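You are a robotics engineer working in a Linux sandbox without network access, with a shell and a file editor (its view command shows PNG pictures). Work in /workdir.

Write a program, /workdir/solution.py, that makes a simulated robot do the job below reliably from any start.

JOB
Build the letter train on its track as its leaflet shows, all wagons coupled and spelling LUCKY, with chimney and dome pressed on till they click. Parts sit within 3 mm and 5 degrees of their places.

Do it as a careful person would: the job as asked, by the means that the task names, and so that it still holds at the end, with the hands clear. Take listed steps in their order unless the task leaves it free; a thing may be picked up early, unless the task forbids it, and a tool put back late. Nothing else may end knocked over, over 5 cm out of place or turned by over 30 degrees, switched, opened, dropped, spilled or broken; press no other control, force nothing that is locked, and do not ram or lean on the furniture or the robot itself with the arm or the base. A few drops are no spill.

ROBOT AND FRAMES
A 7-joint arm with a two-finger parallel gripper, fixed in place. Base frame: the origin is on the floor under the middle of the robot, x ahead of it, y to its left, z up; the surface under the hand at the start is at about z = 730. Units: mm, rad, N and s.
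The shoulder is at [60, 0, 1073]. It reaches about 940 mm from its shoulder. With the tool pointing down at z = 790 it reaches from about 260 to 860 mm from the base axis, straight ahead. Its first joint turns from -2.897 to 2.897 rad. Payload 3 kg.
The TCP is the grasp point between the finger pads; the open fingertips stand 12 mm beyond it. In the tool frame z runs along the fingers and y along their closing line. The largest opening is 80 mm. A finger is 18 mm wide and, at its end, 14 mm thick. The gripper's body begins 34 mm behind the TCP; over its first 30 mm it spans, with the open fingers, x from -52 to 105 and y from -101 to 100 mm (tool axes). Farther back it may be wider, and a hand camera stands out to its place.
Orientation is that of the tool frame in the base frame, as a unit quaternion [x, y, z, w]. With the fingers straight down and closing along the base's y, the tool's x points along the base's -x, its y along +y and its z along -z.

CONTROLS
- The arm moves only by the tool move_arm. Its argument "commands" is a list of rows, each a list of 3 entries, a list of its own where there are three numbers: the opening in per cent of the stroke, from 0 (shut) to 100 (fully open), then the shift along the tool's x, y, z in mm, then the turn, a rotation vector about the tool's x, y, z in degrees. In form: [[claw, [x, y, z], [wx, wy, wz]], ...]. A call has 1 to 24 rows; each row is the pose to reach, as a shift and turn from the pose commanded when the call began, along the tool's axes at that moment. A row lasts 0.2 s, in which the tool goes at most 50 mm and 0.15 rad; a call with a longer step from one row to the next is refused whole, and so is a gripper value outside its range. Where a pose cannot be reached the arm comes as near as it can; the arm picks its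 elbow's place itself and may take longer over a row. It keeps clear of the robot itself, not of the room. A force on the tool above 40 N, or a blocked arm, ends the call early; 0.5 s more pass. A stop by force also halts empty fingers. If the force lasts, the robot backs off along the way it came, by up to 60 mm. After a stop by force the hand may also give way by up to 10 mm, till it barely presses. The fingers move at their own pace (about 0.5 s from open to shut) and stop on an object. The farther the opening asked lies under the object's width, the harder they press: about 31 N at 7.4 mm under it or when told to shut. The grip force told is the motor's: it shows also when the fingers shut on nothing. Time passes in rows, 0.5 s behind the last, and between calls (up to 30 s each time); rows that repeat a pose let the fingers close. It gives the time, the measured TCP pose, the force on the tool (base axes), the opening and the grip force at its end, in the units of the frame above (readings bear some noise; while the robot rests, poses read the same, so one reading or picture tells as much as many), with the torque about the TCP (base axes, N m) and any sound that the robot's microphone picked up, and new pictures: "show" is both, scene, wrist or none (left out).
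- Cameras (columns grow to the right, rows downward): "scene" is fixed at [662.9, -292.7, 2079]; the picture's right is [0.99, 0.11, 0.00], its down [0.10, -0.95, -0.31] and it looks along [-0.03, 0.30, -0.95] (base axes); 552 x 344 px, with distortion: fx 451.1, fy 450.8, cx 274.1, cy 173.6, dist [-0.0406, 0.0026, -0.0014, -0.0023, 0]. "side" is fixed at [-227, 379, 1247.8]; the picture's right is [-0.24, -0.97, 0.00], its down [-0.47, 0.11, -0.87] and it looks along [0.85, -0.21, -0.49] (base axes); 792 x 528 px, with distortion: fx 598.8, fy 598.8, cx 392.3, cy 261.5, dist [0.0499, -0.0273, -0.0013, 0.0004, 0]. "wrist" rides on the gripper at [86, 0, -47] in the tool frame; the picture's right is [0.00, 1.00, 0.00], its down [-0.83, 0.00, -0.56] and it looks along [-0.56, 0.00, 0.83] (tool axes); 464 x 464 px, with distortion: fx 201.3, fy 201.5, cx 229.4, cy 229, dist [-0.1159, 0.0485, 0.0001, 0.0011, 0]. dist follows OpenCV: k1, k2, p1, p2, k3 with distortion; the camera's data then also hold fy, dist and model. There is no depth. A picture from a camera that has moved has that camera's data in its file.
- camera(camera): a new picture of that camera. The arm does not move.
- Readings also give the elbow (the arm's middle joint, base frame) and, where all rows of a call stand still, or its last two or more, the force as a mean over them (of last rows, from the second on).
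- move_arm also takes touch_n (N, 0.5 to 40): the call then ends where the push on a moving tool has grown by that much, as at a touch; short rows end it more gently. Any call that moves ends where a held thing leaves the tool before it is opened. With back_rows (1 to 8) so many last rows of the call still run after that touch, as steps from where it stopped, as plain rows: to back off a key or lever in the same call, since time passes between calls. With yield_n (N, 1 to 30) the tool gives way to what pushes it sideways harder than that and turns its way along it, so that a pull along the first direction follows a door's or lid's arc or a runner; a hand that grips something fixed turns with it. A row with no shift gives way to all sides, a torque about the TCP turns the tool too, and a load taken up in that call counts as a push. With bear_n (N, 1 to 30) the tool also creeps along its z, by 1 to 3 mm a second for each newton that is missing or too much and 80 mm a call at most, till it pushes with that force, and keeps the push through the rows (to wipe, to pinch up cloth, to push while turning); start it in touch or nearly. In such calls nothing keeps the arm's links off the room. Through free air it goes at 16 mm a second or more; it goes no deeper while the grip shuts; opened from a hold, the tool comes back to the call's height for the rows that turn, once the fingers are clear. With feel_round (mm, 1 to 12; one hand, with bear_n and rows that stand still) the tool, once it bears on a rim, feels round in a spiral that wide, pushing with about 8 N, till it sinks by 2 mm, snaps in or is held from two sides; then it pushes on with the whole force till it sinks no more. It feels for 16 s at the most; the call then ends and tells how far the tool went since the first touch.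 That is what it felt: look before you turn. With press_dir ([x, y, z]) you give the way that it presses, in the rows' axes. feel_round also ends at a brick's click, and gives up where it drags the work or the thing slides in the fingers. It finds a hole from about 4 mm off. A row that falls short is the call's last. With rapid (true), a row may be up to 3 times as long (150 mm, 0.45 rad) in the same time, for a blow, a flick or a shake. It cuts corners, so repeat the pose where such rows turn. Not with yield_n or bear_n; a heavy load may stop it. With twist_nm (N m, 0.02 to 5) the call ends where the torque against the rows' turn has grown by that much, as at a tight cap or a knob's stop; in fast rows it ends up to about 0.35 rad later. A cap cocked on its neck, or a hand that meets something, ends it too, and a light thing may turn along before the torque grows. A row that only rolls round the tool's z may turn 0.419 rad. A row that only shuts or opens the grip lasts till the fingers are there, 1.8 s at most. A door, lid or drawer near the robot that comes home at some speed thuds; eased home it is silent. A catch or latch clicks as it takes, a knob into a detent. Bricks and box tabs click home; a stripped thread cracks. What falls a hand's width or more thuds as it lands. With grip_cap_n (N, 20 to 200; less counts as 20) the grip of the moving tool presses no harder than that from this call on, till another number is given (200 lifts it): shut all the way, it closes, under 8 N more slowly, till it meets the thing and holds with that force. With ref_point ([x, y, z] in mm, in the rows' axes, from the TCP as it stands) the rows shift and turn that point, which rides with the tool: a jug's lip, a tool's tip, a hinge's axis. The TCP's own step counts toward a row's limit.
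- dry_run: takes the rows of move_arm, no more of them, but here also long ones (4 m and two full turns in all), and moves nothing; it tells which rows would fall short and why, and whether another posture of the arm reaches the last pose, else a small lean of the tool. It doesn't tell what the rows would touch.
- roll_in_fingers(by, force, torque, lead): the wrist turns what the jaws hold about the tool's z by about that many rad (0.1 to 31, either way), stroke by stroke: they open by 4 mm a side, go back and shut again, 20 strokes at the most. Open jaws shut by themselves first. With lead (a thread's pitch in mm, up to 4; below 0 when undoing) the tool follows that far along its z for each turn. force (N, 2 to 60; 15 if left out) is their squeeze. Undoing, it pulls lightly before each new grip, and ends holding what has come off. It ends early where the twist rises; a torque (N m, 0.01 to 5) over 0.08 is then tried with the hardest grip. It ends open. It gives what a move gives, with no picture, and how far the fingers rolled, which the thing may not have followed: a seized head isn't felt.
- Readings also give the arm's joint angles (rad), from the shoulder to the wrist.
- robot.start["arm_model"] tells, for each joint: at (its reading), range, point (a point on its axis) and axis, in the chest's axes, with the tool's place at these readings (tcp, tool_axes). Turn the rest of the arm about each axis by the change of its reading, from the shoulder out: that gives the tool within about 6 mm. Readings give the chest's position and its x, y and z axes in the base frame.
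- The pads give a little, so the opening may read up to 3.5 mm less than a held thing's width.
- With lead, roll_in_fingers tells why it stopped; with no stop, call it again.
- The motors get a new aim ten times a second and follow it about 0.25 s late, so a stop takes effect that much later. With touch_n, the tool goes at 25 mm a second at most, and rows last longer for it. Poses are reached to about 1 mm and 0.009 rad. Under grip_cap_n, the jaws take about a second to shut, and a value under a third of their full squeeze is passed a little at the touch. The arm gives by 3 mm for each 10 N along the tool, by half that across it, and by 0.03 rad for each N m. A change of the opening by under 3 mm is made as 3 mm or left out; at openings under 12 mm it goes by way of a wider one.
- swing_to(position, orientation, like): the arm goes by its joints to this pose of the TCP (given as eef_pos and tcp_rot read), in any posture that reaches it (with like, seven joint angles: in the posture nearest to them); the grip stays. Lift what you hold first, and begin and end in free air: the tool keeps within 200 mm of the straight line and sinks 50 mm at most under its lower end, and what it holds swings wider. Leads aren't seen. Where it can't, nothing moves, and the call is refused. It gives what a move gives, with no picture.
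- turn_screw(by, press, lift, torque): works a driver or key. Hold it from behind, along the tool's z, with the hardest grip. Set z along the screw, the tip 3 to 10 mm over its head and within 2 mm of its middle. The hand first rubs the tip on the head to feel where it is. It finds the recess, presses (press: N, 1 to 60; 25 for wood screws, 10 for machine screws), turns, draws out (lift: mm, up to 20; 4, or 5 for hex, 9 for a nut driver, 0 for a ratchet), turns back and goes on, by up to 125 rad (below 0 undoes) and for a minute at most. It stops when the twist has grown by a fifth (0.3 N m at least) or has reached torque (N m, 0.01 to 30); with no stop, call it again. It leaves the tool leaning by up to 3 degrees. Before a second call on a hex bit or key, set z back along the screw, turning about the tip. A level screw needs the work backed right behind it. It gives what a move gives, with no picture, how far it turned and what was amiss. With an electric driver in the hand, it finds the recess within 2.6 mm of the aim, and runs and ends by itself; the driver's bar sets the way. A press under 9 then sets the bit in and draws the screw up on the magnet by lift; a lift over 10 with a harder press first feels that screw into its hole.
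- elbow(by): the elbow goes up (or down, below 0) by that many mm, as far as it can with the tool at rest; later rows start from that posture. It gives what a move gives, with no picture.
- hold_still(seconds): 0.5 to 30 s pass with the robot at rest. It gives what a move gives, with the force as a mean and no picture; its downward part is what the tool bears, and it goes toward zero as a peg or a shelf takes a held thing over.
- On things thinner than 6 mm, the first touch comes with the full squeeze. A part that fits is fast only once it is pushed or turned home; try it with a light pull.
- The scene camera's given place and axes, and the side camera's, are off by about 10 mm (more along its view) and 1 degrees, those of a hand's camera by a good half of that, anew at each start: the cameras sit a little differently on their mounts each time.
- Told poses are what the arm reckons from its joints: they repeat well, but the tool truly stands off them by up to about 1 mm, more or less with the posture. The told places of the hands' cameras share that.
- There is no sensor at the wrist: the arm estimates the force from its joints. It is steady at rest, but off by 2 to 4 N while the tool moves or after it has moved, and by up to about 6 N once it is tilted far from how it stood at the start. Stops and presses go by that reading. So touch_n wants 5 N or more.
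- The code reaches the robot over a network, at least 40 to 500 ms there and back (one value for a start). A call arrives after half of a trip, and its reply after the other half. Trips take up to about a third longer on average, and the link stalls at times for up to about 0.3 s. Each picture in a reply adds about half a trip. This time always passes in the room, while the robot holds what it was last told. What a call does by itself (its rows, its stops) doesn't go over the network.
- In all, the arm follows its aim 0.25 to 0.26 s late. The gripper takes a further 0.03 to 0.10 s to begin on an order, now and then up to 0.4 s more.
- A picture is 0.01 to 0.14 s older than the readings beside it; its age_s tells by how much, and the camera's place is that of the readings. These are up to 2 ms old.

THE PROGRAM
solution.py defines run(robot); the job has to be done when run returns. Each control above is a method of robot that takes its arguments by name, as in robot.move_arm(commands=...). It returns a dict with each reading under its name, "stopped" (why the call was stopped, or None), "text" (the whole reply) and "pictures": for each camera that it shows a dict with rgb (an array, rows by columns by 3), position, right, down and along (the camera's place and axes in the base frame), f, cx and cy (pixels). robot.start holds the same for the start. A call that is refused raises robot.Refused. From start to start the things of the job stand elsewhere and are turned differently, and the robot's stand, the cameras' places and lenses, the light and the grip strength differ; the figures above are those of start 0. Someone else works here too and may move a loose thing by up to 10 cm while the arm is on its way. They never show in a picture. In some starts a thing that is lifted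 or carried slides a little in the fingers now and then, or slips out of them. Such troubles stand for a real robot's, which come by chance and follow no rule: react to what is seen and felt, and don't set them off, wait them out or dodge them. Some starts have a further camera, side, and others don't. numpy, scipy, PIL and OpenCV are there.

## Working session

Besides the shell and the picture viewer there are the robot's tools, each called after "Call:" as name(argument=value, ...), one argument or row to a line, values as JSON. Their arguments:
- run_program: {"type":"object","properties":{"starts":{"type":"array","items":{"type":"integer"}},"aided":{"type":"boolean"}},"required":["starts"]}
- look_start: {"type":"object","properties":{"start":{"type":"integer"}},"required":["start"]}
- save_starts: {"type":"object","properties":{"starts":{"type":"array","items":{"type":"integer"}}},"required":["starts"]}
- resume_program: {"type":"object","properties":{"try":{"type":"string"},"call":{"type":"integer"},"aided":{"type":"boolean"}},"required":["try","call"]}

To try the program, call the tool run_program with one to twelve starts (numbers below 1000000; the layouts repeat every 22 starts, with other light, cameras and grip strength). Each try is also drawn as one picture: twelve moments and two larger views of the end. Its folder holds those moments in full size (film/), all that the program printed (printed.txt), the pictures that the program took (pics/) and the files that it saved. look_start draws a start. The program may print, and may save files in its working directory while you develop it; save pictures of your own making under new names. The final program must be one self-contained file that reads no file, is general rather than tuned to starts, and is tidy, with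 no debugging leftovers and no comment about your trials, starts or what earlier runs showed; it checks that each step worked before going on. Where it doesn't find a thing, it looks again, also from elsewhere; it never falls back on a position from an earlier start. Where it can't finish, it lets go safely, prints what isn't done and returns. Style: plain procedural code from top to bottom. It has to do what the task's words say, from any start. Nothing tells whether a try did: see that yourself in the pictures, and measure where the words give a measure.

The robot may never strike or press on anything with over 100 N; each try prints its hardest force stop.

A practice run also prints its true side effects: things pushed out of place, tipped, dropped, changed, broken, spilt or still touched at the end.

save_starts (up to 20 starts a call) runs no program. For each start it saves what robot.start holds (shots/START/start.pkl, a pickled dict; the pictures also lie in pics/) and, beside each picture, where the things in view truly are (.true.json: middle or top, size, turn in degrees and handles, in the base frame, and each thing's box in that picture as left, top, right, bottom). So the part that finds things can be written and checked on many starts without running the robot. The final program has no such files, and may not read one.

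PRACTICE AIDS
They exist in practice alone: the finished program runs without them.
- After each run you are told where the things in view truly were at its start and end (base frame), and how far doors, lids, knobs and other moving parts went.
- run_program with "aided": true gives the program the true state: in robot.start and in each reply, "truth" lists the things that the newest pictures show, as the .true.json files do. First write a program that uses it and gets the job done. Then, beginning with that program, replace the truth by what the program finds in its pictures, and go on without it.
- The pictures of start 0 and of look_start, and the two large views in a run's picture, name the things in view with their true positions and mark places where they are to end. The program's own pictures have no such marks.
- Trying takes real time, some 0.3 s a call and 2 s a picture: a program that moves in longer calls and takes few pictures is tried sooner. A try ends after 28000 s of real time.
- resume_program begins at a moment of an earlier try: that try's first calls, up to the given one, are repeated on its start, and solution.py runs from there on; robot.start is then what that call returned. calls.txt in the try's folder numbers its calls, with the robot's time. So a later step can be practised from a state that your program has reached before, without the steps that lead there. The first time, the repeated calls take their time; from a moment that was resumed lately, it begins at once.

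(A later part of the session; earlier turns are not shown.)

```bash
cd /workdir; cat src/i_job.py
```

```text
# ---------------------------------------------------------------- the job

PATIENCE = 6000  # seconds, after which no further part is taken up


def roll_of(vehicle):
    """How far a vehicle stands behind its place on the track."""
    return apply(inverse(home_of(vehicle)), vehicle.pose[:3, 3])[0]


def sits(part, distance, degrees):
    """Whether a part is that near its seat, and coupled. A vehicle may have rolled a little, as it is trued up later."""
    seat = part.seat
    relative = inverse(seat.base.pose @ seat.offset) @ part.pose
    if vehicle_of(part) is part:
        relative[0, 3] -= np.clip(roll_of(part), -5, 5)
    angle = gap(relative @ part.model.twins, np.eye(4))[1].min()
    if part.model.round:
        angle = np.degrees(np.arccos(min(relative[2, 2], 1))) / 3
    coupled = not seat.ahead or length(ring_miss(part.pose, seat.ahead)) < distance + 3
    return length(relative[:3, 3]) < distance and angle < degrees and coupled


def set_upright(part):
    """A part that sits is as upright and as high as its seat, whatever lean and height the pictures give it."""
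    middle, seat = middle_of(part), part.seat.base.pose @ part.seat.offset
    swing = rotation_of(np.cross(part.pose[:3, 2], seat[:3, 2]))
    part.pose = frame(middle - swing @ middle, swing) @ part.pose
    part.pose[2, 3] = seat[2, 3]


def take_easiest(cell, wagon):
    """The wagons are alike: lets this one stand for the loose one that is easiest to bring to its seat."""
    def cost(other):
        pick, onward = direct_costs(cell, other, wagon.seat, map_room(cell, [other]))
        return min((pick.costs + other.model.grips.costs + onward).min(), 30 - 10 * np.isfinite(pick.costs).any())

    loose = [other for other in named(cell, "wagon") if other.pose is not None and not other.seated]
    easiest = min(loose, key=cost, default=wagon)
    (wagon.pose, wagon.last_seen), (easiest.pose, easiest.last_seen) = (easiest.pose, easiest.last_seen), (wagon.pose, wagon.last_seen)


def fit_part(cell, part):
    """Brings a part to its seat and makes sure that it sits. False if the tries fail, or what it sits on has moved."""
    seat, place, presses, stuck, tries = part.seat, None, 0, 0, 0
    cell.upset, cell.clicked = False, part.latched
    if part.name == "wagon" and (part.pose is None or not sits(part, 20, 180)):
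        take_easiest(cell, part)
    for _ in range(14):
        if cell.upset or stuck == 4 or cell.reply["t"] > PATIENCE or part.pose is None and not look_for(cell, part):
            break
        views = examine(cell, part, place is seat)
        if not views:
            continue
        if sits(part, 20, 180):
            follow_track(cell, views)
            if seat.base.seat:
                follow_vehicle(cell, vehicle_of(part), views)
            update(cell, seat.base, views, hold_of(seat.base))
        part.latched = part.model.round and cell.clicked and sits(part, 5.5, 180)
        part.seated = part.latched if part.model.round else sits(part, 2.2, 3.5)
        if part.seated:
            set_upright(part)
            break
        if part.model.round and sits(part, 5.5, 4) and presses < 3:
            press_home(cell, part)
            presses += 1
        elif tries == 2:
            break
        else:
            maps = map_room(cell, [part], stuck)
            plan = plan_move(cell, part, seat, maps)
            others = blockers(cell, part, plan) if plan is None or plan.cost > 22 else []
            for other in others:
                put_aside(cell, other, middle_of(part))
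            if plan and not others:
                cell.clicked, presses = False, 0
                place = move_part(cell, part, plan, maps)
                tries += place is seat
            else:
                stuck += 1
    return part.seated


def still_sits(cell, part, views):
    """Whether a seated part is still on its seat; where the views leave a doubt, close pictures decide.

    A tenon has next to no play, so a part that is seen nearly on its slot is in it.
    """
    for closer in (False, True, True):
        views = inspect(cell, middle_of(part), 105 + part.model.radius, 3) if closer else views
        if vehicle_of(part) is part:
            follow_vehicle(cell, part, views)
        fit = refit(cell, part, views)
        if is_sound(fit):
            part.pose = fit.pose
            if sits(part, 2.7, 4.5) or part.model.tenon and closer and sits(part, 4, 6):
                set_upright(part)
                return True
    return fit is None or fit.edges > .25 and not is_sound(fit) and not is_belied(fit)


def review(cell, track, steps):
    """Looks the train over. What no longer sits is marked, and what rests on it or hangs behind it is taken off.

    What carries a part that has clicked on can't be taken apart, and is left as it is.
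    """
    find_track(cell, track)
    views = [view for x in (-180, -40, 80, 190) for view in inspect(cell, apply(track.pose, (x, 0, 60)), 180, 2)]
    resting = []
    for part in steps:
        if part.seated and not all(other.seated for other in (part.seat.base, part.seat.ahead) if other and other.seat):
            part.seated = False
            resting.append(part)
        elif part.seated and not part.latched:
            part.askew = not still_sits(cell, part, views)
            part.seated = not part.askew or any(rider.latched for rider in riders_of(cell, part))
    for part in reversed(resting):
        put_aside(cell, part)


def true_up(cell, vehicles):
    """Where the train has rolled from its place, draws it back by one of its letters. False if there is no need or no way.

    The play in each coupling lets the other vehicles follow only to within 0.7 mm of their neighbours.
    """
    errors = np.abs([roll_of(vehicle) for vehicle in vehicles])
    numbers = np.arange(len(vehicles))
    left = np.minimum(errors, .5 + .7 * np.abs(numbers - numbers[:, None])).max(1)
    for number in sorted(numbers[1:], key=lambda number: (left[number], -errors[number])):
        letter = riders_of(cell, vehicles[number])[0]
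        if errors.max() > 1.6 and errors[number] > .8:
            plan = plan_move(cell, letter, letter.seat, map_room(cell, [letter]))
            if plan and not plan.pick.twists and grasp(cell, letter, plan):
                draw_up(cell)
                if cell.held:
                    let_go(cell, plan.grip.openings[0])
                return True
    return False


def complete(cell, track, steps):
    """Fits the parts that don't sit yet and looks the train over, for as long as that brings it on. True if it is whole."""
    reached = []
    while len(steps) not in reached and reached.count(max(reached, default=0)) < 4 and len(reached) < 12:
        for part in steps:
            if not part.seated and not fit_part(cell, part):
                break
        review(cell, track, steps)
        for _ in range(3):
            if not all(part.seated for part in steps) or not true_up(cell, steps[:6]):
                break
            review(cell, track, steps)
        reached.append(sum(part.seated for part in steps))
        if cell.reply["t"] > PATIENCE:
            break
    return len(steps) in reached


def build(cell, steps):
    """Goes through the steps, with the track drawn within reach for as long as it takes."""
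    track = named(cell, "track")[0]
    home = track.pose
    move_track(cell, track, home @ frame(needed_shift(cell, track)))
    whole = complete(cell, track, steps)
    if gap(home, track.pose)[0] > 45:
        move_track(cell, track, home)
        if whole:
            complete(cell, track, steps)
    for vehicle in steps[:6]:
        vehicle.askew |= vehicle.seated and abs(roll_of(vehicle)) > 3
    if gap(home, track.pose)[0] > 49:
        print("Not done: the track is not back in its place.")


def list_steps(cell):
    """The parts in the leaflet's order. Each is given its seat: what it sits on, where, and how far it is lowered in."""
    def one(name):
        return named(cell, name)[0]

    def step(part, base, x, z, entry, ahead=None):
        part.seat = make_place(base, frame((x, 0, z)), entry, ahead, proud=3.5 * part.model.round)
        return part

    track, chassis, boiler = one("track"), one("chassis"), one("boiler")
    wagons = sorted(named(cell, "wagon"),
                    key=lambda wagon: 999 if wagon.pose is None else apply(inverse(track.pose), middle_of(wagon))[0])
    return [step(chassis, track, -180.7, 17.9, 4),
            *(step(wagon, track, -83.7 + 74 * number, 17.9, 8, ahead)
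              for number, (ahead, wagon) in enumerate(zip([chassis] + wagons, wagons))),
            step(boiler, chassis, -20, 27.7, 10), step(one("cab"), chassis, 31, 27.7, 10),
            step(one("roof"), one("cab"), 0, 51.7, 8),
            step(one("chimney"), boiler, -18.2, 37.5, 5), step(one("dome"), boiler, 10.7, 37.5, 5),
            *(step(one(name), wagon, 0, 27.7, 10) for name, wagon in zip("LUCKY", wagons))]


def set_up(robot):
    models = make_models()
    names = ["track", "engine board", "letter board", "leaflet", "chassis", "cab", "L", "boiler", "K",
             *["wagon"] * 5, "Y", "C", "dome", "U", "roof", "chimney"]
    things = [Bag(name=name, model=models[name], pose=None, last_seen=None, doubtful=False,
                  seat=None, seated=False, latched=False, askew=False) for name in names]
    cell = Bag(robot=robot, arm=make_arm(robot.start), hand=make_hand(), models=models, things=things, table=TABLE,
               held=None, in_hand=None, gripped=None, opening=80, shunned=[], upset=False, clicked=False,
               mount=np.eye(4), white=np.zeros(2))
    note(cell, robot.start)
    cell.lens = inverse(cell.tool) @ make_view(robot.start["pictures"]["wrist"]).told
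    return cell


def run(robot):
    cell = set_up(robot)
    try:
        if survey(cell):
            build(cell, list_steps(cell))
        else:
            print("The track, the boards or the leaflet could not be found.")
    except robot.Refused as refusal:
        print("The robot refused a move:", refusal)
        if cell.held:
            set_down_anywhere(cell)
    glide(cell, shifted(cell.tool, Z * max(TABLE + 230 - cell.tool[2, 3], 1)))
    undone = [part.name for part in parts_of(cell) if part.askew or not part.seated]
    print("Not done: " + ", ".join(undone) if undone else "The train is built.")
```

```bash
cd /workdir; sed -n 612,830p runs/032_start382/log.txt | cut -c1-260 | grep -v "^  *refit [LUCKY] \|refit cab\|refit roof"
```

```text
== done [ 0.29 -0.34 -0.  ] [0.  0.  0.1]
review #669
  find_track #669
   -> True
  track moved [-0.16 -0.16  0.05] [-0. -0. -0.] at [-244.1    -7.25   -0.05] [   0.     0.  -179.8]
  rolled chassis by 0.0 to 0.0 3.3s
  refit chassis pic205x8 m105 p0.63 s0.19 e0.49 [-0.5   0.46  0.07] [1.6 0.8 0.1]
  rolled wagon by 0.0 to -0.5 2.2s
  refit wagon pic205x8 m251 p0.77 s0.38 e0.71 [0.14 0.01 0.16] [-0.2  0.1  0. ]
  rolled wagon by 0.0 to -0.9 1.8s
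  refit wagon pic205x8 m241 p0.76 s0.40 e0.70 [ 0.02  0.13 -0.1 ] [-0.   0.2 -0.1]
  rolled wagon by 0.0 to -0.2 2.0s
  refit wagon pic205x8 m260 p0.76 s0.41 e0.73 [-0.08  0.01 -0.27] [-0.1  0.1  0. ]
  rolled wagon by 0.0 to -0.7 1.7s
  refit wagon pic205x8 m213 p0.72 s0.34 e0.69 [ 0.39  0.17 -0.24] [-0.1 -0.1  0. ]
  rolled wagon by 0.6 to 0.1 2.8s
  refit wagon pic205x8 m219 p0.74 s0.38 e0.68 [-0.14  0.47 -0.38] [-0.2  0.1 -0.1]
  refit boiler pic205x8 m108 p0.96 s0.22 e0.58 [ 0.24 -0.12 -0.08] [-0.5  0.2 -0.1]
REVIEW chassis [-0.3  0.1 -0. ] | wagon [-0.3  0.1 -0. ] | wagon [-0.9 -0.5 -0. ] | wagon [-0.2 -0.8 -0. ] | wagon [-0.3  0.  -0. ] | wagon [-0.1  1.   0. ] | boiler [ 0.4 -0.7  0. ] | cab [0.2 0.1 0. ] | roof [0.2 0.1 0. ] | chimney [-0.3 -0.3  0.3] | dome [0
true_up #693
 -> False
move_track #693
  shift [-239.81   -0.     -0.  ]
  push_track #693
    settle 1 [-0.21  0.04 -0.51] 0.2
    #697 t1591 move_arm z751.3 F[1.2 1.7 2.2] w55.7  
    #698 t1594 move_arm z752.0 F[-6.9  0.7  0.4] w55.7  
    #699 t1600 move_arm z751.0 F[-6.3  0.   0.9] w55.7  
    #700 t1606 move_arm z751.6 F[-7.   0.8 -0.2] w55.7  
    #701 t1611 move_arm z751.3 F[-5.3 -0.9  0.4] w55.7  
    #702 t1614 move_arm z751.2 F[-8.2 -1.1 -0.3] w55.7  
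    find_track #704
     -> True
    track moved [-0.94 -0.27 -0.17] [-0.  -0.1  0.2] at [-3.93 -6.12 -0.1 ] [  -0.     0.  -179.6]
   -> True
review #713
  find_track #713
   -> True
  track moved [-0.17 -0.01  0.05] [ 0. -0.  0.] at [-3.76 -6.11 -0.06] [  -0.1   -0.  -179.6]
  travel True [0.8 0.3] q [ 1.09  0.97 -0.02  1.05 -0.57  0.8   1.15] now [ 1.5   1.1  -0.74  1.07  0.28  0.74  0.8 ]
  rolled chassis by 3.3 to 3.0 2.9s
  refit chassis pic221x8 m139 p0.63 s0.15 e0.57 [0.06 0.83 0.16] [1.6 0.3 0.2]
  rolled wagon by 2.1 to 1.8 1.2s
  refit wagon pic221x8 m265 p0.78 s0.42 e0.67 [-0.02  0.35  0.15] [ 0.2  0.4 -0.3]
  rolled wagon by 1.8 to 0.9 1.3s
  refit wagon pic221x8 m199 p0.75 s0.30 e0.71 [-0.21  0.18  0.07] [-0.2  0.4 -0.2]
  rolled wagon by 1.8 to 1.6 1.2s
  refit wagon pic221x8 m254 p0.79 s0.38 e0.71 [-0.27  0.35 -0.15] [ 0.3  0.2 -0. ]
  rolled wagon by 2.7 to 2.4 1.2s
  refit wagon pic221x8 m221 p0.79 s0.36 e0.71 [-0.07 -0.04 -0.21] [-0.2 -0.1  1. ]
  rolled wagon by 3.1 to 3.0 1.1s
  refit wagon pic221x8 m245 p0.77 s0.38 e0.72 [ 0.17  0.15 -0.39] [-0.6  0.1 -0.3]
  refit boiler pic221x8 m51 p0.94 s0.07 e0.67 [1.96 0.09 1.62] [-2.3 -0.6  1.2]
REVIEW chassis [ 3.1  0.4 -0. ] | wagon [ 1.9  0.3 -0. ] | wagon [ 0.8 -0.2 -0. ] | wagon [ 1.3 -0.5 -0. ] | wagon [ 2.3  0.  -0. ] | wagon [ 3.2  0.3 -0. ] | boiler [ 1.6  0.4 -0. ] | cab [ 0.3 -0.  -0. ] | roof [ 0.1 -0.7 -0. ] | chimney [-1.8 -0.4  0. ] | d
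true_up #737
  plan C cost 2.8 y[0. 1. 0.] z[-0.26  0.   -0.97] at[-0.7  0.  49.5] w13.7 o23 tw0 lean 14 q[ 1.23  1.08 -0.01  1.04 -0.29  0.94 -1.81] places 1 0.3s
  pick #737
    settle 1 [ 0.59 -0.1  -0.88] 0.4
    #742 t1709 move_arm z826.9 F[0.2 0.8 0.8] w22.9  
   -> True width 13.4 for 13.7
  #744 t1712 move_arm z826.5 F[-1.4 -0.1  1. ] w13.4  
  drawn 1.5 0.1
  let_go #744
 -> True
review #746
  find_track #746
   -> True
  track moved [-0.04  0.01 -0.15] [-0. -0. -0.] at [-3.72 -6.12 -0.21] [  -0.1    0.  -179.6]
  travel True [0.4 0.4] q [ 1.09  0.97 -0.02  1.05 -0.57  0.8   1.15] now [ 1.5   1.11 -0.74  1.06  0.27  0.75  0.81]
  rolled chassis by -0.1 to 3.0 3.0s
  refit chassis pic234x8 m152 p0.65 s0.15 e0.59 [0.1  0.9  0.19] [2.1 0.4 0.3]
  rolled wagon by -0.1 to 1.8 1.3s
  refit wagon pic234x8 m257 p0.78 s0.42 e0.65 [0.11 0.38 0.35] [ 0.3  0.4 -0.3]
  rolled wagon by 0.0 to 0.8 1.3s
  refit wagon pic234x8 m180 p0.72 s0.30 e0.67 [ 0.07 -0.01  0.04] [0.  0.4 0.1]
  rolled wagon by 0.6 to 0.5 1.2s
  refit wagon pic234x8 m235 p0.81 s0.40 e0.65 [ 0.14  0.12 -0.15] [0.5 0.2 0.3]
  rolled wagon by -0.6 to 1.7 1.2s
  refit wagon pic234x8 m229 p0.80 s0.38 e0.70 [-0.05 -0.03 -0.16] [-0.3  0.1 -0.3]
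  rolled wagon by -0.6 to 2.6 1.1s
  refit wagon pic234x8 m244 p0.80 s0.38 e0.71 [ 0.09 -0.11 -0.33] [-0.8  0.   0.2]
  refit boiler pic234x8 m49 p0.93 s0.07 e0.67 [ 1.69 -0.23  1.44] [-2.3 -0.4  1.1]
REVIEW chassis [ 3.2  0.4 -0. ] | wagon [ 2.   0.3 -0. ] | wagon [ 1.  -0.2 -0. ] | wagon [ 0.7 -0.6 -0. ] | wagon [ 1.7  0.1 -0. ] | wagon [ 2.7  0.4 -0. ] | boiler [ 1.4  0.2 -0. ] | cab [ 0.3 -0.  -0. ] | roof [ 0.1 -0.7 -0. ] | chimney [-1.6 -0.1  0. ] | d
true_up #771
  plan U cost 3.1 y[1. 0. 0.] z[ 0.   -0.26 -0.97] at[ 0.   1.1 40.7] w39.8 o49 tw0 lean 15 q[ 1.08  1.18  0.01  0.91  0.18  0.83 -0.65] places 1 0.8s
  pick #771
    settle 1 [ 0.26 -0.34 -0.2 ] 0.15
    #776 t1788 move_arm z816.8 F[-0.7 -0.5  0.3] w48.7  
   -> True width 40.0 for 39.8
  #778 t1791 move_arm z817.6 F[-3.   1.3  0.4] w40.0  
  drawn 1.2 0.2
  let_go #778
 -> True
review #780
  find_track #780
   -> True
  track moved [ 0.1   0.03 -0.02] [ 0. -0. -0.] at [-3.82 -6.15 -0.23] [  -0.1   -0.  -179.6]
  travel True [0.5 0.3] q [ 1.09  0.97 -0.02  1.05 -0.57  0.8   1.16] now [ 1.5   1.1  -0.75  1.07  0.28  0.74  0.79]
  rolled chassis by -0.8 to 2.4 3.0s
  refit chassis pic247x8 m111 p0.65 s0.13 e0.56 [-0.14  0.35  0.04] [1.1 0.7 0.2]
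  rolled wagon by -0.2 to 1.8 1.3s
  refit wagon pic247x8 m247 p0.78 s0.40 e0.64 [-0.3   0.4   0.16] [ 0.6  0.4 -0.3]
  rolled wagon by 0.6 to 0.5 1.3s
  refit wagon pic247x8 m194 p0.78 s0.29 e0.71 [ 0.12 -0.01  0.19] [ 0.3  0.4 -0.4]
  rolled wagon by 0.0 to 0.7 1.3s
  refit wagon pic247x8 m255 p0.79 s0.37 e0.73 [ 0.05 -0.03  0.07] [ 0.2  0.2 -0. ]
  rolled wagon by 0.0 to 1.7 1.3s
  refit wagon pic247x8 m218 p0.82 s0.32 e0.70 [-0.16 -0.06  0.14] [-0.2  0.5 -0. ]
  rolled wagon by 0.0 to 2.7 1.0s
  refit wagon pic247x8 m281 p0.84 s0.41 e0.76 [-0.25  0.01 -0.02] [-0.5  0.3  0.1]
  refit boiler pic247x8 m39 p0.92 s0.06 e0.62 [ 0.79 -1.94  0.41] [-6.1  0.1  0.6]
  refit boiler pic250x3 m205 p0.92 s0.53 e0.67 [-0.19 -0.29 -0.23] [-0.5  0.2 -0.6]
  refit boiler pic253x3 m181 p0.95 s0.45 e0.66 [-0.43 -0.62 -0.14] [-0.4  0.3 -0.2]
REVIEW chassis [ 2.4  0.1 -0. ] | wagon [ 1.6  0.3 -0. ] | wagon [ 0.8 -0.3 -0. ] | wagon [ 0.8 -0.6 -0. ] | wagon [ 1.6  0.  -0. ] | wagon [ 2.5  0.5 -0. ] | boiler [ 0.1 -2.9  0.1] | cab [ 0.4  0.1 -0. ] | roof [ 0.2 -0.4 -0. ] | chimney [-0.5 -1.7 -0.3] | d
true_up #818
  plan Y cost 1.8 y[0. 1. 0.] z[ 0.  0. -1.] at[ 0.   0.  22.3] w13.7 o23 tw0 lean 0 q[1.36 0.96 0.   1.3  0.   0.88 1.3 ] places 1 0.9s
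  pick #818
    settle 1 [-0.12 -0.36  0.92] 0.49
    #823 t1889 move_arm z798.3 F[-0.1  0.2  2.5] w22.8  
   -> True width 14.0 for 13.7
  #825 t1892 move_arm z798.1 F[-0.7  0.8  1.1] w14.0  
  #826 t1893 move_arm z798.2 F[-1.7  0.7  1.6] w14.0  
  drawn 2.7 -0.1
  let_go #826
 -> True
review #828
  find_track #828
   -> True
  track moved [ 0.04 -0.07  0.14] [-0.   0.1  0. ] at [-3.86 -6.08 -0.09] [   0.     0.  -179.6]
  rolled chassis by 0.0 to 2.4 2.8s
  refit chassis pic266x8 m160 p0.68 s0.16 e0.60 [ 0.42  0.89 -0.17] [1.9 0.1 0.1]
  rolled wagon by 0.0 to 1.6 1.1s
  refit wagon pic266x8 m260 p0.78 s0.43 e0.66 [-0.19  0.26  0.  ] [ 0.3  0.4 -0. ]
  rolled wagon by 0.0 to 0.8 1.2s
  refit wagon pic266x8 m193 p0.77 s0.31 e0.69 [-0.29  0.14 -0.05] [-0.1  0.4 -0.1]
  rolled wagon by 0.0 to 0.8 1.1s
  refit wagon pic266x8 m245 p0.79 s0.38 e0.69 [-0.18  0.27 -0.18] [0.4 0.1 0.1]
  rolled wagon by -1.8 to -0.2 1.2s
  refit wagon pic266x8 m218 p0.80 s0.36 e0.70 [ 0.29 -0.35 -0.02] [-0.3  0.1 -0.9]
  rolled wagon by -1.2 to -1.4 1.0s
  refit wagon pic266x8 m239 p0.82 s0.37 e0.70 [ 0.72 -1.05  0.07] [-0.6 -0.3  0.1]
  refit boiler pic266x8 m46 p0.93 s0.07 e0.62 [1.92 0.91 0.96] [-1.  -1.2  1.2]
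  refit boiler pic269x3 m171 p0.93 s0.44 e0.55 [0.04 1.18 0.58] [ 1.4  0.8 -1. ]
  refit boiler pic272x3 m168 p0.93 s0.44 e0.52 [1.36 0.87 1.17] [-1.   0.1  0. ]
REVIEW chassis [2.9 0.5 0. ] | wagon [1.5 0.5 0. ] | wagon [ 0.6 -0.1  0. ] | wagon [ 0.7 -0.5  0. ] | wagon [ 0.2 -0.2 -0. ] | wagon [-0.8 -0.4 -0. ] | boiler [ 3.  -0.   2.4] | cab [ 0.2 -0.1  0. ] | roof [ 0.  -0.8 -0. ] | chimney [-3.7 -5.  -2.9] | dome [-
END t1974 real 2472 cpu 282 rss 365
```

View /workdir/runs/032_start382/film.png

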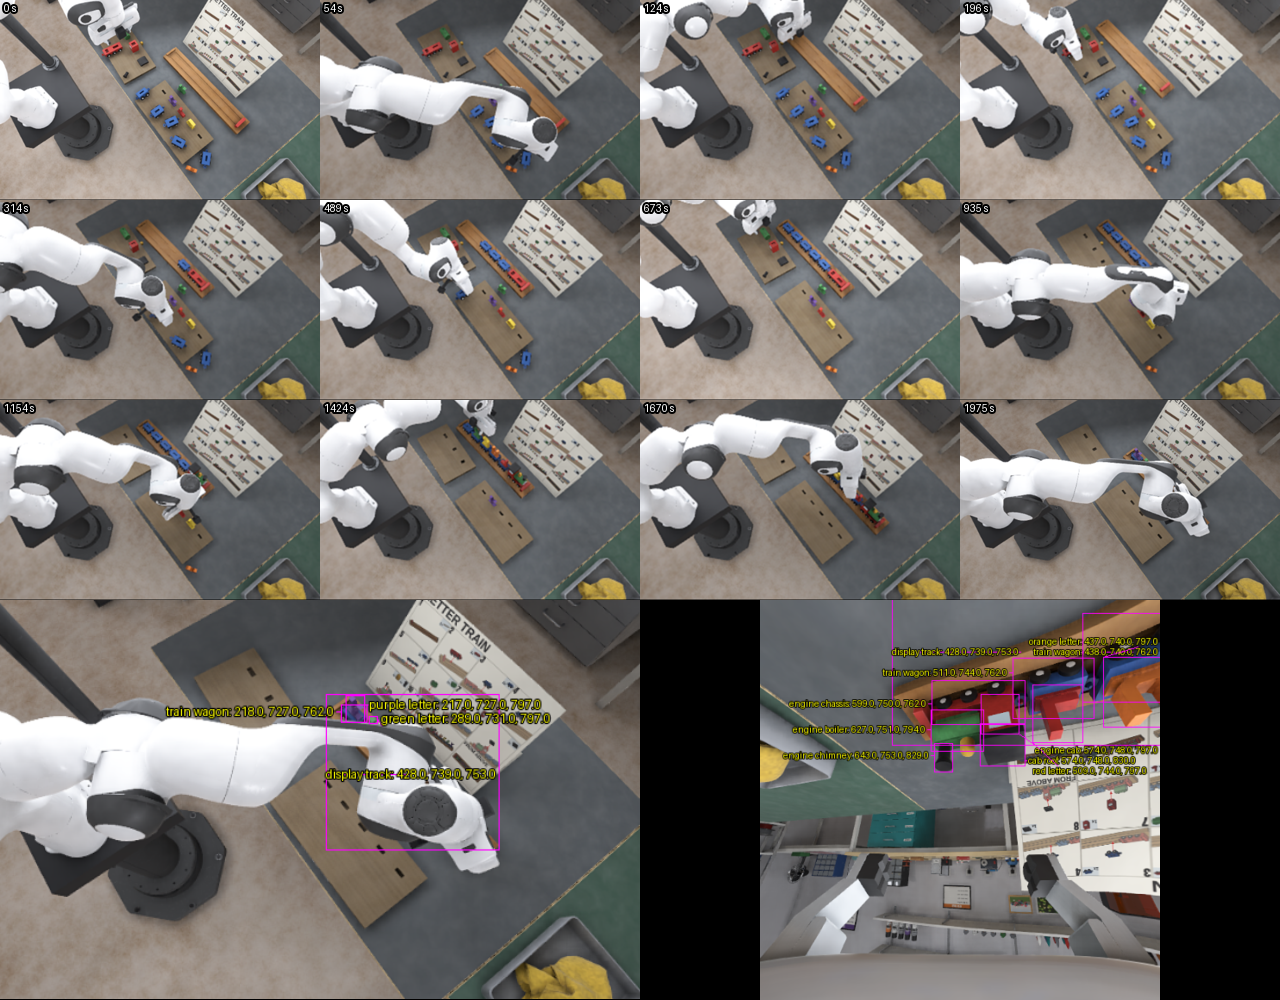

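```bash
cd /workdir; cat src/e_look.py
```

```text
# ---------------------------------------------------------------- looking

STATIONS = np.array([(-440, -150), (-235, -150), (-30, -150), (175, -150), (380, -150), (540, -120), (400, 20),
                     (130, 0), (-130, 0), (-400, 20), (-600, -150)])


def take_view(cell):
    view = make_view(cell.robot.camera(camera="wrist")["pictures"]["wrist"])
    view.width = cell.width
    return prepare(cell, view)


def inspect(cell, target, distance, count, earlier=()):
    """Pictures of a point from about that distance, from sides that differ as much as the arm allows."""
    open_wide(cell)
    bearing, rise, offset, scale = grid(np.arange(0, 360, 15), (35, 50, 65, 80), (6, 22, 38), (1, 1.4)).T
    lean = 90 - rise - offset
    rotations = turn(Z, bearing) @ turn(Y, 180 - lean)
    sights = rotations @ np.stack([-np.sin(np.radians(offset)), 0 * offset, np.cos(np.radians(offset))], 1)[..., None]
    sights = sights[..., 0]
    eyes = target - sights * distance * scale[:, None]
    poses = frame(eyes - rotations @ cell.lens[:3, 3], rotations)
    joints, strain = solve_joints(cell.arm, poses)
    heights = map_heights(cell, 10)
    way = target + np.linspace(.3, .7, 20)[:, None, None] * (eyes - target)
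    hidden = (way[..., 2] < heights[map_cells(way)] - 12).any(0)
    cost = strain + np.abs(lean) / 50 + np.abs(rise - 52) / 50 + 2 * (scale - 1) + 2 * hidden
    cost[headroom(heights, poses, carried_points(cell)) < 14] = np.inf
    used, views = [unit(target - view.told[:3, 3]) for view in earlier], []
    for _ in range(count + 3):
        if len(views) == count or not np.isfinite(cost).any():
            break
        alike = np.max([np.maximum(sights @ sight, .45) for sight in used], 0) if used else 0
        best = np.argmin(cost + 6 * alike + .25 * length(joints - cell.joints))
        cost[best] = np.inf
        if travel(cell, poses[best], joints[best]):
            views.append(take_view(cell))
            used.append(sights[best])
    return views


def parts_of(cell):
    return [thing for thing in cell.things if not thing.model.flat]


def middle_of(thing):
    return apply(thing.pose, thing.model.middle)


def riders_of(cell, base):
    """All that sits on a thing, each after what it sits on."""
    direct = [part for part in parts_of(cell) if part.seated and part.seat.base is base]
    return direct + [rider for part in direct for rider in riders_of(cell, part)]


def home_of(thing):
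    """Where a thing belongs, counted from the track as it lies."""
    return home_of(thing.seat.base) @ thing.seat.offset if thing.seat else thing.pose


def vehicle_of(part):
    return vehicle_of(part.seat.base) if part.seat.base.seat else part


def is_sound(fit):
    """Whether enough of a thing's edges are found; the better its paint shows, the fewer will do."""
    return fit is not None and fit.edges > (
        .52 if fit.shown < .15 else np.interp(fit.paint, (.1, .2, .7, .9), (.6, .45, .45, .36)))


def is_belied(fit):
    """Whether the pictures show the place of a thing, and not the thing."""
    return fit is not None and fit.paint < 0 and (fit.shown > .3 and fit.edges < .45 or fit.shown > .15 and fit.edges < .3)


def refit(cell, thing, views, firm=None, reaches=(5, 4, 3, 2, 2)):
    """A fit of a thing about where it is thought to be; None if the views don't show that place."""
    model, others = thing.model, placed(cell, thing)
    views = facing(views, model, thing.pose, 6)
    if views:
        pose = refine(model, thing.pose, views, others, firm, reaches)
        return judge(model, pose, views, others, gather_evidence(views, model, others, middle_of(thing)))


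def update(cell, thing, views, firm=None):
    """Corrects a thing's pose from the views; False if they don't bear it out."""
    fit = refit(cell, thing, views, firm)
    if is_sound(fit):
        thing.pose = fit.pose
    return is_sound(fit)


def hold_of(thing):
    """How firmly a thing that others sit on is held to its known pose."""
    return stiffness((.3, 1, .4), (.1, .05, .15)) if thing.model.flat else stiffness((1.5, 1.5, .4), (.5, .5, 1.5))


def shift_track(cell, track, pose):
    """Takes the track to lie in that pose, with all that stands on it."""
    change = pose @ inverse(track.pose)
    for thing in [track] + riders_of(cell, track):
        thing.pose = change @ thing.pose


def follow_track(cell, views):
    """Finds the track again if it has been shoved a little to one side."""
    track = named(cell, "track")[0]
    fit = refit(cell, track, views, hold_of(track))
    if fit and fit.edges < .65:
        shoved = refit(cell, track, views, stiffness((.5, 5, .3), (.06, .06, 2)), (14, 10, 8, 6, 4, 3, 2, 2))
        if shoved.edges > max(fit.edges + .15, .6):
            shift_track(cell, track, shoved.pose)


def follow_vehicle(cell, vehicle, views):
    """Finds how far a vehicle has rolled along the track, by its own edges and those of all that it carries.

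    They are taken to sit as last seen, or exactly as they should if the pictures agree better with that.
    """
    parts, along = [vehicle] + riders_of(cell, vehicle), vehicle.seat.base.pose[:3, 0]
    nearby = [facing(views, part.model, part.pose, 4) for part in parts]

    def roll(way):
        poses, by = way
        for part, pose in zip(parts, poses):
            part.pose = shifted(pose, by * along)
        return sum(edge_support(part.model, part.pose, near, placed(cell, part))[0] for part, near in zip(parts, nearby)) - abs(by)

    roll(max(product(([part.pose for part in parts], list(map(home_of, parts))), np.arange(-6, 6.1, .6)), key=roll))


def examine(cell, part, expected=False):
    """Takes close pictures of a part and finds anew how it lies. Gives the views, or None if the part is lost."""
    model, others, place = part.model, placed(cell, part), middle_of(part)
    views = inspect(cell, place, 105 + model.radius, 3)
    fits = [refit(cell, part, views)]
    if not (expected and is_sound(fits[0]) and fits[0].edges > .6):
        fits.append(search_near(model, place, views, others, gather_evidence(views, model, others, place)))
    fit = max(filter(None, fits), key=lambda fit: fit.merit, default=None)
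    if not is_sound(fit):
        return lose(part)
    part.pose = fit.pose
    return views


def find_bench(cell):
    """The track's rough place, as a frame that has the robot on its -y side. None if no picture shows it."""
    span = np.arange(-900, 901, 40)
    guesses = level_poses(frame(Z * TABLE), span, span, np.arange(0, 360, 12))
    guesses = guesses[np.abs(length(guesses[:, :2, 3]) - 600) < 330]
    pictures = list(cell.robot.start["pictures"].values())
    for bearing in (40, -10, -60, 90, None):
        views = [make_view(picture) for picture in pictures]
        for view in views:
            view.hidden = np.zeros(view.image.shape[:2], bool)
            label_pixels(view, find_white([view]))
        pose, share = find_flat(cell.models["track"], views, guesses, [])
        if share > .13:
            return pose @ frame(rotation=turn(Z, 180 * (apply(inverse(pose), cell.arm.shoulder)[1] > 0)))
        if bearing is not None:
            lookout = frame(rotation=turn(Z, bearing)) @ frame((430, 0, 1150), turn(Y, 180) @ turn(Z, 180))
            travel(cell, lookout, solve_joints(cell.arm, lookout[None])[0][0])
            pictures = [cell.robot.camera(camera=name)["pictures"][name] for name in ("scene", "wrist")]


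def tour(cell, stations):
    """Pictures of these (x, y) of the bench."""
    return [view for x, y in stations for view in inspect(cell, apply(cell.bench, (x, y, 25)), 260, 3)]


def find_furniture(cell, views):
    """Finds the track, the two boards and the leaflet. False if one of them doesn't show."""
    def find(name, xs, ys, headings=np.arange(-18, 19, 6)):
        thing = named(cell, name)[0]
        model, others = thing.model, placed(cell, thing)
        pose, share = find_flat(model, views, level_poses(cell.bench, xs, ys, headings), others)
        thing.pose = refine(model, pose, facing(views, model, pose, 8), others, LEVEL, (8, 6, 4, 3))
        shares.append(share)
        return apply(inverse(cell.bench), thing.pose[:3, 3])[0]

    shares, xs, ys = [], np.arange(-600, 401, 25), np.arange(-300, -80, 25)
    find("track", np.arange(-140, 141, 20), np.arange(-120, 121, 20), (-12, 0, 12, 168, 180, 192))
    one = find("engine board", xs, ys)
    between = (one + find("engine board", xs[np.abs(xs - one) > 340], ys)) / 2
    find("engine board", between - np.arange(150, 301, 25), ys)
    find("letter board", between + np.arange(150, 301, 25), ys)
    find("leaflet", np.arange(-300, 301, 25), np.arange(20, 260, 20))
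    return min(shares[:-1]) > .08 and shares[-1] > .02


def take_stock(cell, views):
    """Drops the poses that the views speak against, and searches them for every part that is missing."""
    for part in parts_of(cell):
        if part.pose is not None and part is not cell.held and is_belied(refit(cell, part, views)):
            lose(part)
    for part in parts_of(cell):
        if part.pose is None:
            fit = search(cell, part, views)
            if fit and fit.edges > .2 and fit.merit > 0:
                part.pose, part.doubtful = fit.pose, fit.edges < .55 or fit.paint < .3
    for part in parts_of(cell):
        if part.pose is not None and part.doubtful:
            part.doubtful = False
            examine(cell, part)


def survey(cell):
    """Finds all things, and learns how the hand camera sits. False if the track can't be found."""
    cell.bench = find_bench(cell)
    if cell.bench is None:
        return False
    things = cell.things
    cell.things = [Bag(model=cell.models["leaflet"], pose=cell.bench @ frame((x, 60, 0))) for x in (-200, 200)]
    cell.things += [Bag(model=join_slab(), pose=cell.bench @ frame((x, y, 0))) for x, y in grid((-400, 0, 400), [-150])]
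    views = tour(cell, STATIONS[:5])
    cell.things = things
    cell.white, cell.mount = find_white(views), mount_from_pads(cell, views)
    if not find_furniture(cell, [prepare(cell, view) for view in views]):
        return False
    refine_mount(cell, views, (10, 8, 6, 5, 4, 3))
    for _ in range(6):
        before = cell.mount
        refine_mount(cell, views, (4, 3, 2, 2))
        if gap(before, cell.mount)[0] < .1:
            break
    take_stock(cell, [prepare(cell, view) for view in views])
    return True


def join_slab():
    return Bag(skin=Bag(points=grid(np.arange(-200, 200, 8), np.arange(-220, 220, 8), [80])), paint=None)


def look_for(cell, part):
    """Looks for a lost part: around where it was last seen, then all over the bench and beyond. True if found."""
    stations = list(STATIONS)
    if part.last_seen is not None:
        last = apply(inverse(cell.bench), part.last_seen)[:2]
        stations = [last] + sorted(stations, key=lambda station: length(station - last))
    for station in stations:
        take_stock(cell, tour(cell, [station]))
        if part.pose is not None:
            return True
    return False


def named(cell, name):
    return [thing for thing in cell.things if thing.name == name]
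```

```bash
cd /workdir; cat src/g_work.py
```

```text
# ---------------------------------------------------------------- picking and placing

def standoff(model, grip):
    """How far the tool must draw back from a grip till the fingertips are clear of the part."""
    return 24 - apply(inverse(grip), model.corners)[:, 2].min()


def held_merit(fit):
    """How well a fit explains a close picture, in which gloss makes the paint a poor guide."""
    return fit.gain + 15 * max(fit.paint, 0)


def slid_fit(cell, view, firm):
    """The best fit of the held part among the ways in which it can have slid and swung between the pads."""
    part, model, others = cell.held, cell.held.model, placed(cell, cell.held)
    evidence = gather_evidence([view], model, others, middle_of(part))

    def slid(pose, steps):
        x, z, pitch = steps.T
        return cell.tool @ frame(np.c_[x, 0 * x, z], turn(Y, pitch)) @ inverse(cell.tool) @ pose

    def best(poses):
        return max((best_fit(model, [pose], [view], others, evidence, firm=firm) for pose in poses), key=held_merit)

    fallen = slid(part.pose, np.arange(2, 31, 2)[:, None] * (-cell.tool[2, 0], -cell.tool[2, 2], 0))
    swung = slid(part.pose, grid([0], [0], np.arange(-26, 27, 4)))
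    poses = slid(part.pose, grid(np.arange(-18, 19, 3), np.arange(-6, 28, 3), np.arange(-60, 61, 10)))
    fit = best([cell.tool @ cell.in_hand, *fallen, *swung,
                *distinct(model, poses[np.argsort(-rate(model, poses, evidence))[:200]], 10)])
    random = np.random.default_rng(0)
    for _ in range(3):
        if fit.edges < .65:
            fit = best([fit.pose, *slid(fit.pose, random.normal(size=(10, 3)) * (4, 4, 8))])
    return fit


def see_in_hand(cell, view):
    """Finds how the held part sits between the fingers; False if the picture doesn't show it there.

    One picture tells little along its line of sight, so the part is taken to be as gripped unless it has clearly slid.
    """
    part, lever = cell.held, adjoint(cell.gripped)
    firm, loose = (lever.T @ stiffness(*errors) @ lever for errors in (((.8, .8, .8), (1, 1.5, 1)), ((4, .8, 4), (3, 12, 3))))
    sight = unit(part.model.middle - apply(inverse(cell.gripped) @ cell.lens, np.zeros(3)))
    depth = np.r_[sight, np.cross(part.model.middle, sight)] / .08
    part.pose = cell.tool @ cell.gripped
    kept, slid = refit(cell, part, [view], firm + np.outer(depth, depth)), slid_fit(cell, view, loose)
    change = apply(inverse(part.pose) @ slid.pose, part.model.middle) - part.model.middle
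    just_deeper = length(np.cross(change, sight)) < 1.2 and length(change) < 5 and gap(part.pose, slid.pose)[1] < 4
    fit = kept if kept and (just_deeper or held_merit(slid) < held_merit(kept) + 40 + max(kept.gain, 0) / 4) else slid
    seen = is_sound(slid) or is_sound(fit) or fit is kept and fit.edges > .42
    if seen:
        cell.in_hand = inverse(cell.tool) @ fit.pose
        cell.gripped = cell.gripped if fit is kept else cell.in_hand
    part.pose = cell.tool @ cell.in_hand
    return seen


def grasp(cell, part, plan):
    """Grips a part as planned. False if that didn't work."""
    grip, tool = plan.grip.poses[0], plan.pick.tools
    back = frame(-Z * standoff(part.model, grip))
    set_opening(cell, float(plan.pick.openings))
    if not travel(cell, tool @ back, plan.pick.joints):
        cell.shunned.append(tool)
        return False
    fit = refit(cell, part, [take_view(cell)], stiffness(1, 1))
    if fit is None or gap(part.pose, fit.pose)[0] > 5 or not is_sound(fit) and (fit.paint < .85 or fit.edges < .15):
        cell.shunned.append(tool)
        return False
    if is_sound(fit):
        tool, part.pose = fit.pose @ inverse(part.pose) @ tool, fit.pose
    settle(cell, tool @ back, -back[:3, 3], .5, -tool[:3, 2])
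    arrived = glide(cell, tool, 4, touch_n=8)
    if arrived:
        for opening in np.arange(cell.opening, max(plan.grip.widths[0], 12), -4) if plan.pick.twists else ():
            set_opening(cell, float(opening))
        set_opening(cell, 0)
    if not arrived or abs(cell.width - plan.grip.widths[0]) > (2.5 if plan.pick.twists else 5):
        cell.shunned.append(tool)
        set_opening(cell, float(plan.pick.openings))
        glide(cell, tool @ back, 10)
        return False
    cell.in_hand = inverse(cell.tool) @ tool @ inverse(grip)
    cell.in_hand[1, 3] = inverse(grip)[1, 3]
    cell.held, cell.gripped = part, cell.in_hand
    return True


def let_go(cell, opening):
    """Opens the fingers and draws them back from the part."""
    back = standoff(cell.held.model, inverse(cell.in_hand))
    cell.held = None
    set_opening(cell, float(opening))
    glide(cell, cell.tool @ frame(-Z * back), 8)


def ring_miss(pose, ahead):
    """The way from the ring of a wagon in that pose to the pin of the vehicle ahead, in the wagon's frame."""
    return (apply(inverse(pose) @ ahead.pose, (ahead.model.high[0] - 4.8, 0, 0)) + 37 * X) * (1, 1, 0)


def aim_at(place):
    """The pose that a part is to take; a wagon's ring has to meet the pin of the vehicle ahead."""
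    pose, ahead = place.base.pose @ place.offset, place.asked.ahead
    miss = ring_miss(pose, ahead) if ahead else np.zeros(3)
    return pose @ frame(miss - np.clip(miss, (-.5, -.2, 0), (.5, .2, 0)))


def holds_fast(cell, view):
    """Whether the held part shows in the picture much as it did before."""
    before = cell.in_hand
    return see_in_hand(cell, view) and gap(before, cell.in_hand)[0] < 4 and gap(before, cell.in_hand)[1] < 8


def see_place(cell, place, view, missed):
    """Corrects the poses of what a part is to sit on and couple to. False if one of them isn't there.

    A base of which little shows is believed to be where it was, until the part has missed it.
    """
    if place.base.model.paint != BOARD:
        follow_track(cell, [view])
    for guide in filter(None, (place.base, place.asked.ahead)):
        fit = refit(cell, guide, [view], hold_of(guide))
        if guide.seat and fit and fit.shown > .3 and not is_sound(fit):
            follow_vehicle(cell, vehicle_of(guide), [view])
            fit = refit(cell, guide, [view], hold_of(guide))
        if not is_sound(fit):
            if is_belied(fit) and guide.model.paint != BOARD:
                return False
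        elif fit.shown > (.05 if missed else .15) or guide is not place.base or not guide.seat:
            guide.pose = fit.pose
    return True


def lower_onto(cell, place):
    """Carries the held part over its place, lines it up by sight and lowers it. True once it is down.

    Where it lands on a rim, it is raised and tried a little to one side.
    """
    part = cell.held
    hover = shifted(aim_at(place) @ inverse(cell.in_hand), Z * (place.entry + 14))
    if not travel(cell, shifted(hover, Z * 14), place.joints) or not holds_fast(cell, take_view(cell)):
        return False
    glide(cell, hover, 7)
    across = unit(cell.tool[:3, 1] * (1, 1, 0))
    for missed, (along, aside) in enumerate(((0, 0), (0, 0), (1.4, 0), (-1.4, 0), (0, 1.2), (0, -1.2), (2.8, 0), (-2.8, 0))):
        view = take_view(cell)
        if cell.held is not part or not holds_fast(cell, view):
            return False
        if not see_place(cell, place, view, missed):
            break
        goal = aim_at(place)
        tool = shifted(goal, along * np.cross(Z, across) + aside * across) @ inverse(cell.in_hand)
        settle(cell, shifted(tool, Z * (place.entry + 3)), cell.in_hand[:3, 3], .3)
        glide(cell, shifted(tool, Z * -.6), 1.5, touch_n=7)
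        if cell.held is not part:
            return False
        if part.pose[2, 3] - goal[2, 3] < (4 if not place.entry or missed and part.model.tenon else 2):
            return True
        glide(cell, shifted(tool, Z * (place.entry + 10)), 5)
    cell.upset |= place.asked is part.seat
    return False


def draw_up(cell):
    """Rolls the vehicle that the held part is, or is plugged into, to its own place along the track."""
    part, start, home = cell.held, cell.held.pose, home_of(cell.held)
    along, vehicle = home[:3, 0], vehicle_of(part)
    for _ in range(5):
        miss = (home - part.pose)[:3, 3] @ along
        if abs(miss) > .7:
            glide(cell, shifted(cell.tool, np.clip(miss, -1.5, 1.5) * along + .2 * Z), 1, touch_n=7)
        if cell.held is None:
            return
    for other in [vehicle] + riders_of(cell, vehicle):
        if other is not part:
            other.pose = shifted(other.pose, along * ((part.pose - start)[:3, 3] @ along))


def set_down_anywhere(cell):
    """Lowers the held part onto the nearest roomy spot of a board, just as it is held, and lets go."""
    part = cell.held
    spots = np.vstack([apply(board.pose, grid(np.arange(-110, 111, 20), (-45, -15, 15), [BOARD_TOP]))
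                       for board in placed(cell) if board.model.paint == BOARD])
    crowding = sum(map_heights(cell, part.model.radius + margin)[map_cells(spots)] - spots[:, 2] for margin in (6, 16, 30))
    tools = shifted(cell.tool, spots - middle_of(part))
    tools[:, 2, 3] += 20 - headroom(map_heights(cell, 5), tools, carried_points(cell))
    joints, strain = solve_joints(cell.arm, tools)
    costs = strain + crowding / 5 + length(spots - middle_of(part)) / 200
    if np.isfinite(costs.min()):
        travel(cell, tools[costs.argmin()], joints[costs.argmin()])
    if cell.held:
        room = headroom(map_heights(cell, 2), cell.tool[None], carried_points(cell))[0]
        glide(cell, shifted(cell.tool, -Z * max(room + 1, 0)), 2, touch_n=6)
    if cell.held:
        let_go(cell, min(cell.width + 14, 80))


def move_part(cell, part, plan, maps):
    """Carries out a plan's first move. Gives the place at which the part was set down, or None."""
    if not grasp(cell, part, plan):
        return None
    glide(cell, shifted(cell.tool, Z * 25), 5)
    grip = plan.grip
    for _ in range(3):
        if cell.held is None or not see_in_hand(cell, take_view(cell)):
            break
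        distance, angle = gap(inverse(cell.in_hand), grip.poses[0])
        if distance > 2 or angle > 5:
            grip = some(grip, [0])
            grip.poses, grip.widths = inverse(cell.in_hand)[None], np.array([cell.width])
            grip.openings = np.minimum(grip.openings + max(cell.width - plan.grip.widths[0], 0), 80)
        place = None if cell.upset else choose_place(cell, part, plan, grip, maps)
        if place is None:
            parkings = parking_places(cell, part)
            place = choose_place(cell, part, Bag(places=parkings, remaining=[-p.entry / 4 for p in parkings]), grip, maps)
        if place is None:
            break
        if lower_onto(cell, place):
            if place.asked is part.seat and not part.model.round:
                draw_up(cell)
            if cell.held:
                let_go(cell, grip.openings[0])
            return place.asked
    if cell.held:
        set_down_anywhere(cell)


def put_aside(cell, part, keep_off=None):
    """Puts a part out of the way, on one of the boards."""
    for attempt in range(3):
        if (part.pose is not None or look_for(cell, part)) and examine(cell, part):
            maps = map_room(cell, [part], attempt)
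            plan = plan_move(cell, part, None, maps, keep_off)
            if plan and move_part(cell, part, plan, maps):
                examine(cell, part, True)
                return


def plan_press(cell, part):
    """How the fingertips are set on a part to press it down its peg, or None.

    Where the hand has to lean, the tips' low edge goes over the peg: a push on the rim would jam the part.
    The chimney stands ahead of the wheels, so its click can toss the engine's rear. It is therefore pressed
    with one finger, while the other hovers just over the roof.
    """
    bearing, lean, spin = grid(np.arange(0, 360, 15), (0, 8, 16, 24, 36), (0, 180)).T
    rotations, guards = turn(Z, bearing) @ turn(Y, 180 - lean) @ turn(Z, spin), 0 * lean
    if part.name == "chimney":
        aside, side = grid(np.arange(-36, 37, 4), (1, -1)).T
        guarding = home_of(part)[:3, :3] @ turn(Y, -1.5) @ turn(X, aside) @ turn(Y, 180) @ turn(Z, 90 * side)
        rotations, guards, lean = np.vstack([rotations, guarding]), np.r_[guards, side], np.r_[lean, np.abs(aside)]
    openings = 50 * np.abs(guards)
    tips = 12 * Z - 6.5 * np.sign(rotations[:, 2, :1].round(2)) * X - 33 * guards[:, None] * Y
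    tools = frame(apply(part.pose, part.model.high * Z), rotations) @ frame(-tips)
    joints, strain = solve_joints(cell.arm, tools)
    costs = strain + lean / 6 + .1 * length(joints - cell.joints) + 2 * failures_near(cell, tools) - 5 * np.abs(guards)
    costs[hand_room(cell, map_heights(cell, 4, [part]), tools, openings) < 4 - 3 * np.abs(guards)] = np.inf
    if np.isfinite(costs.min()):
        return some(Bag(tool=tools, tip=tips, opening=openings, joints=joints), costs.argmin())


def press_home(cell, part):
    """Presses a part down its peg, till it clicks or the push is as hard as it may be."""
    press = plan_press(cell, part)
    if press is None:
        return
    tool = press.tool
    set_opening(cell, float(press.opening))
    if not travel(cell, shifted(tool, Z * 25), press.joints):
        return
    settle(cell, shifted(tool, Z * 7), press.tip, .5)
    idle = np.array(cell.reply["contact_force"])
    glide(cell, shifted(tool, Z * -7), 2, touch_n=5)
    for _ in range(20):
        push = cell.reply["contact_force"] - idle
        if cell.clicked or cell.reply["stopped"] and push[2] > 20 or push[2] > 34 or cell.tool[2, 3] < tool[2, 3] - 8:
            break
        glide(cell, shifted(cell.tool, push * (.25, .25, 0) - 2.5 * Z), 4)
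    if not cell.clicked:
        cell.shunned.append(tool)
    for _ in range(2):
        glide(cell, shifted(tool, Z * 25), 8)
```

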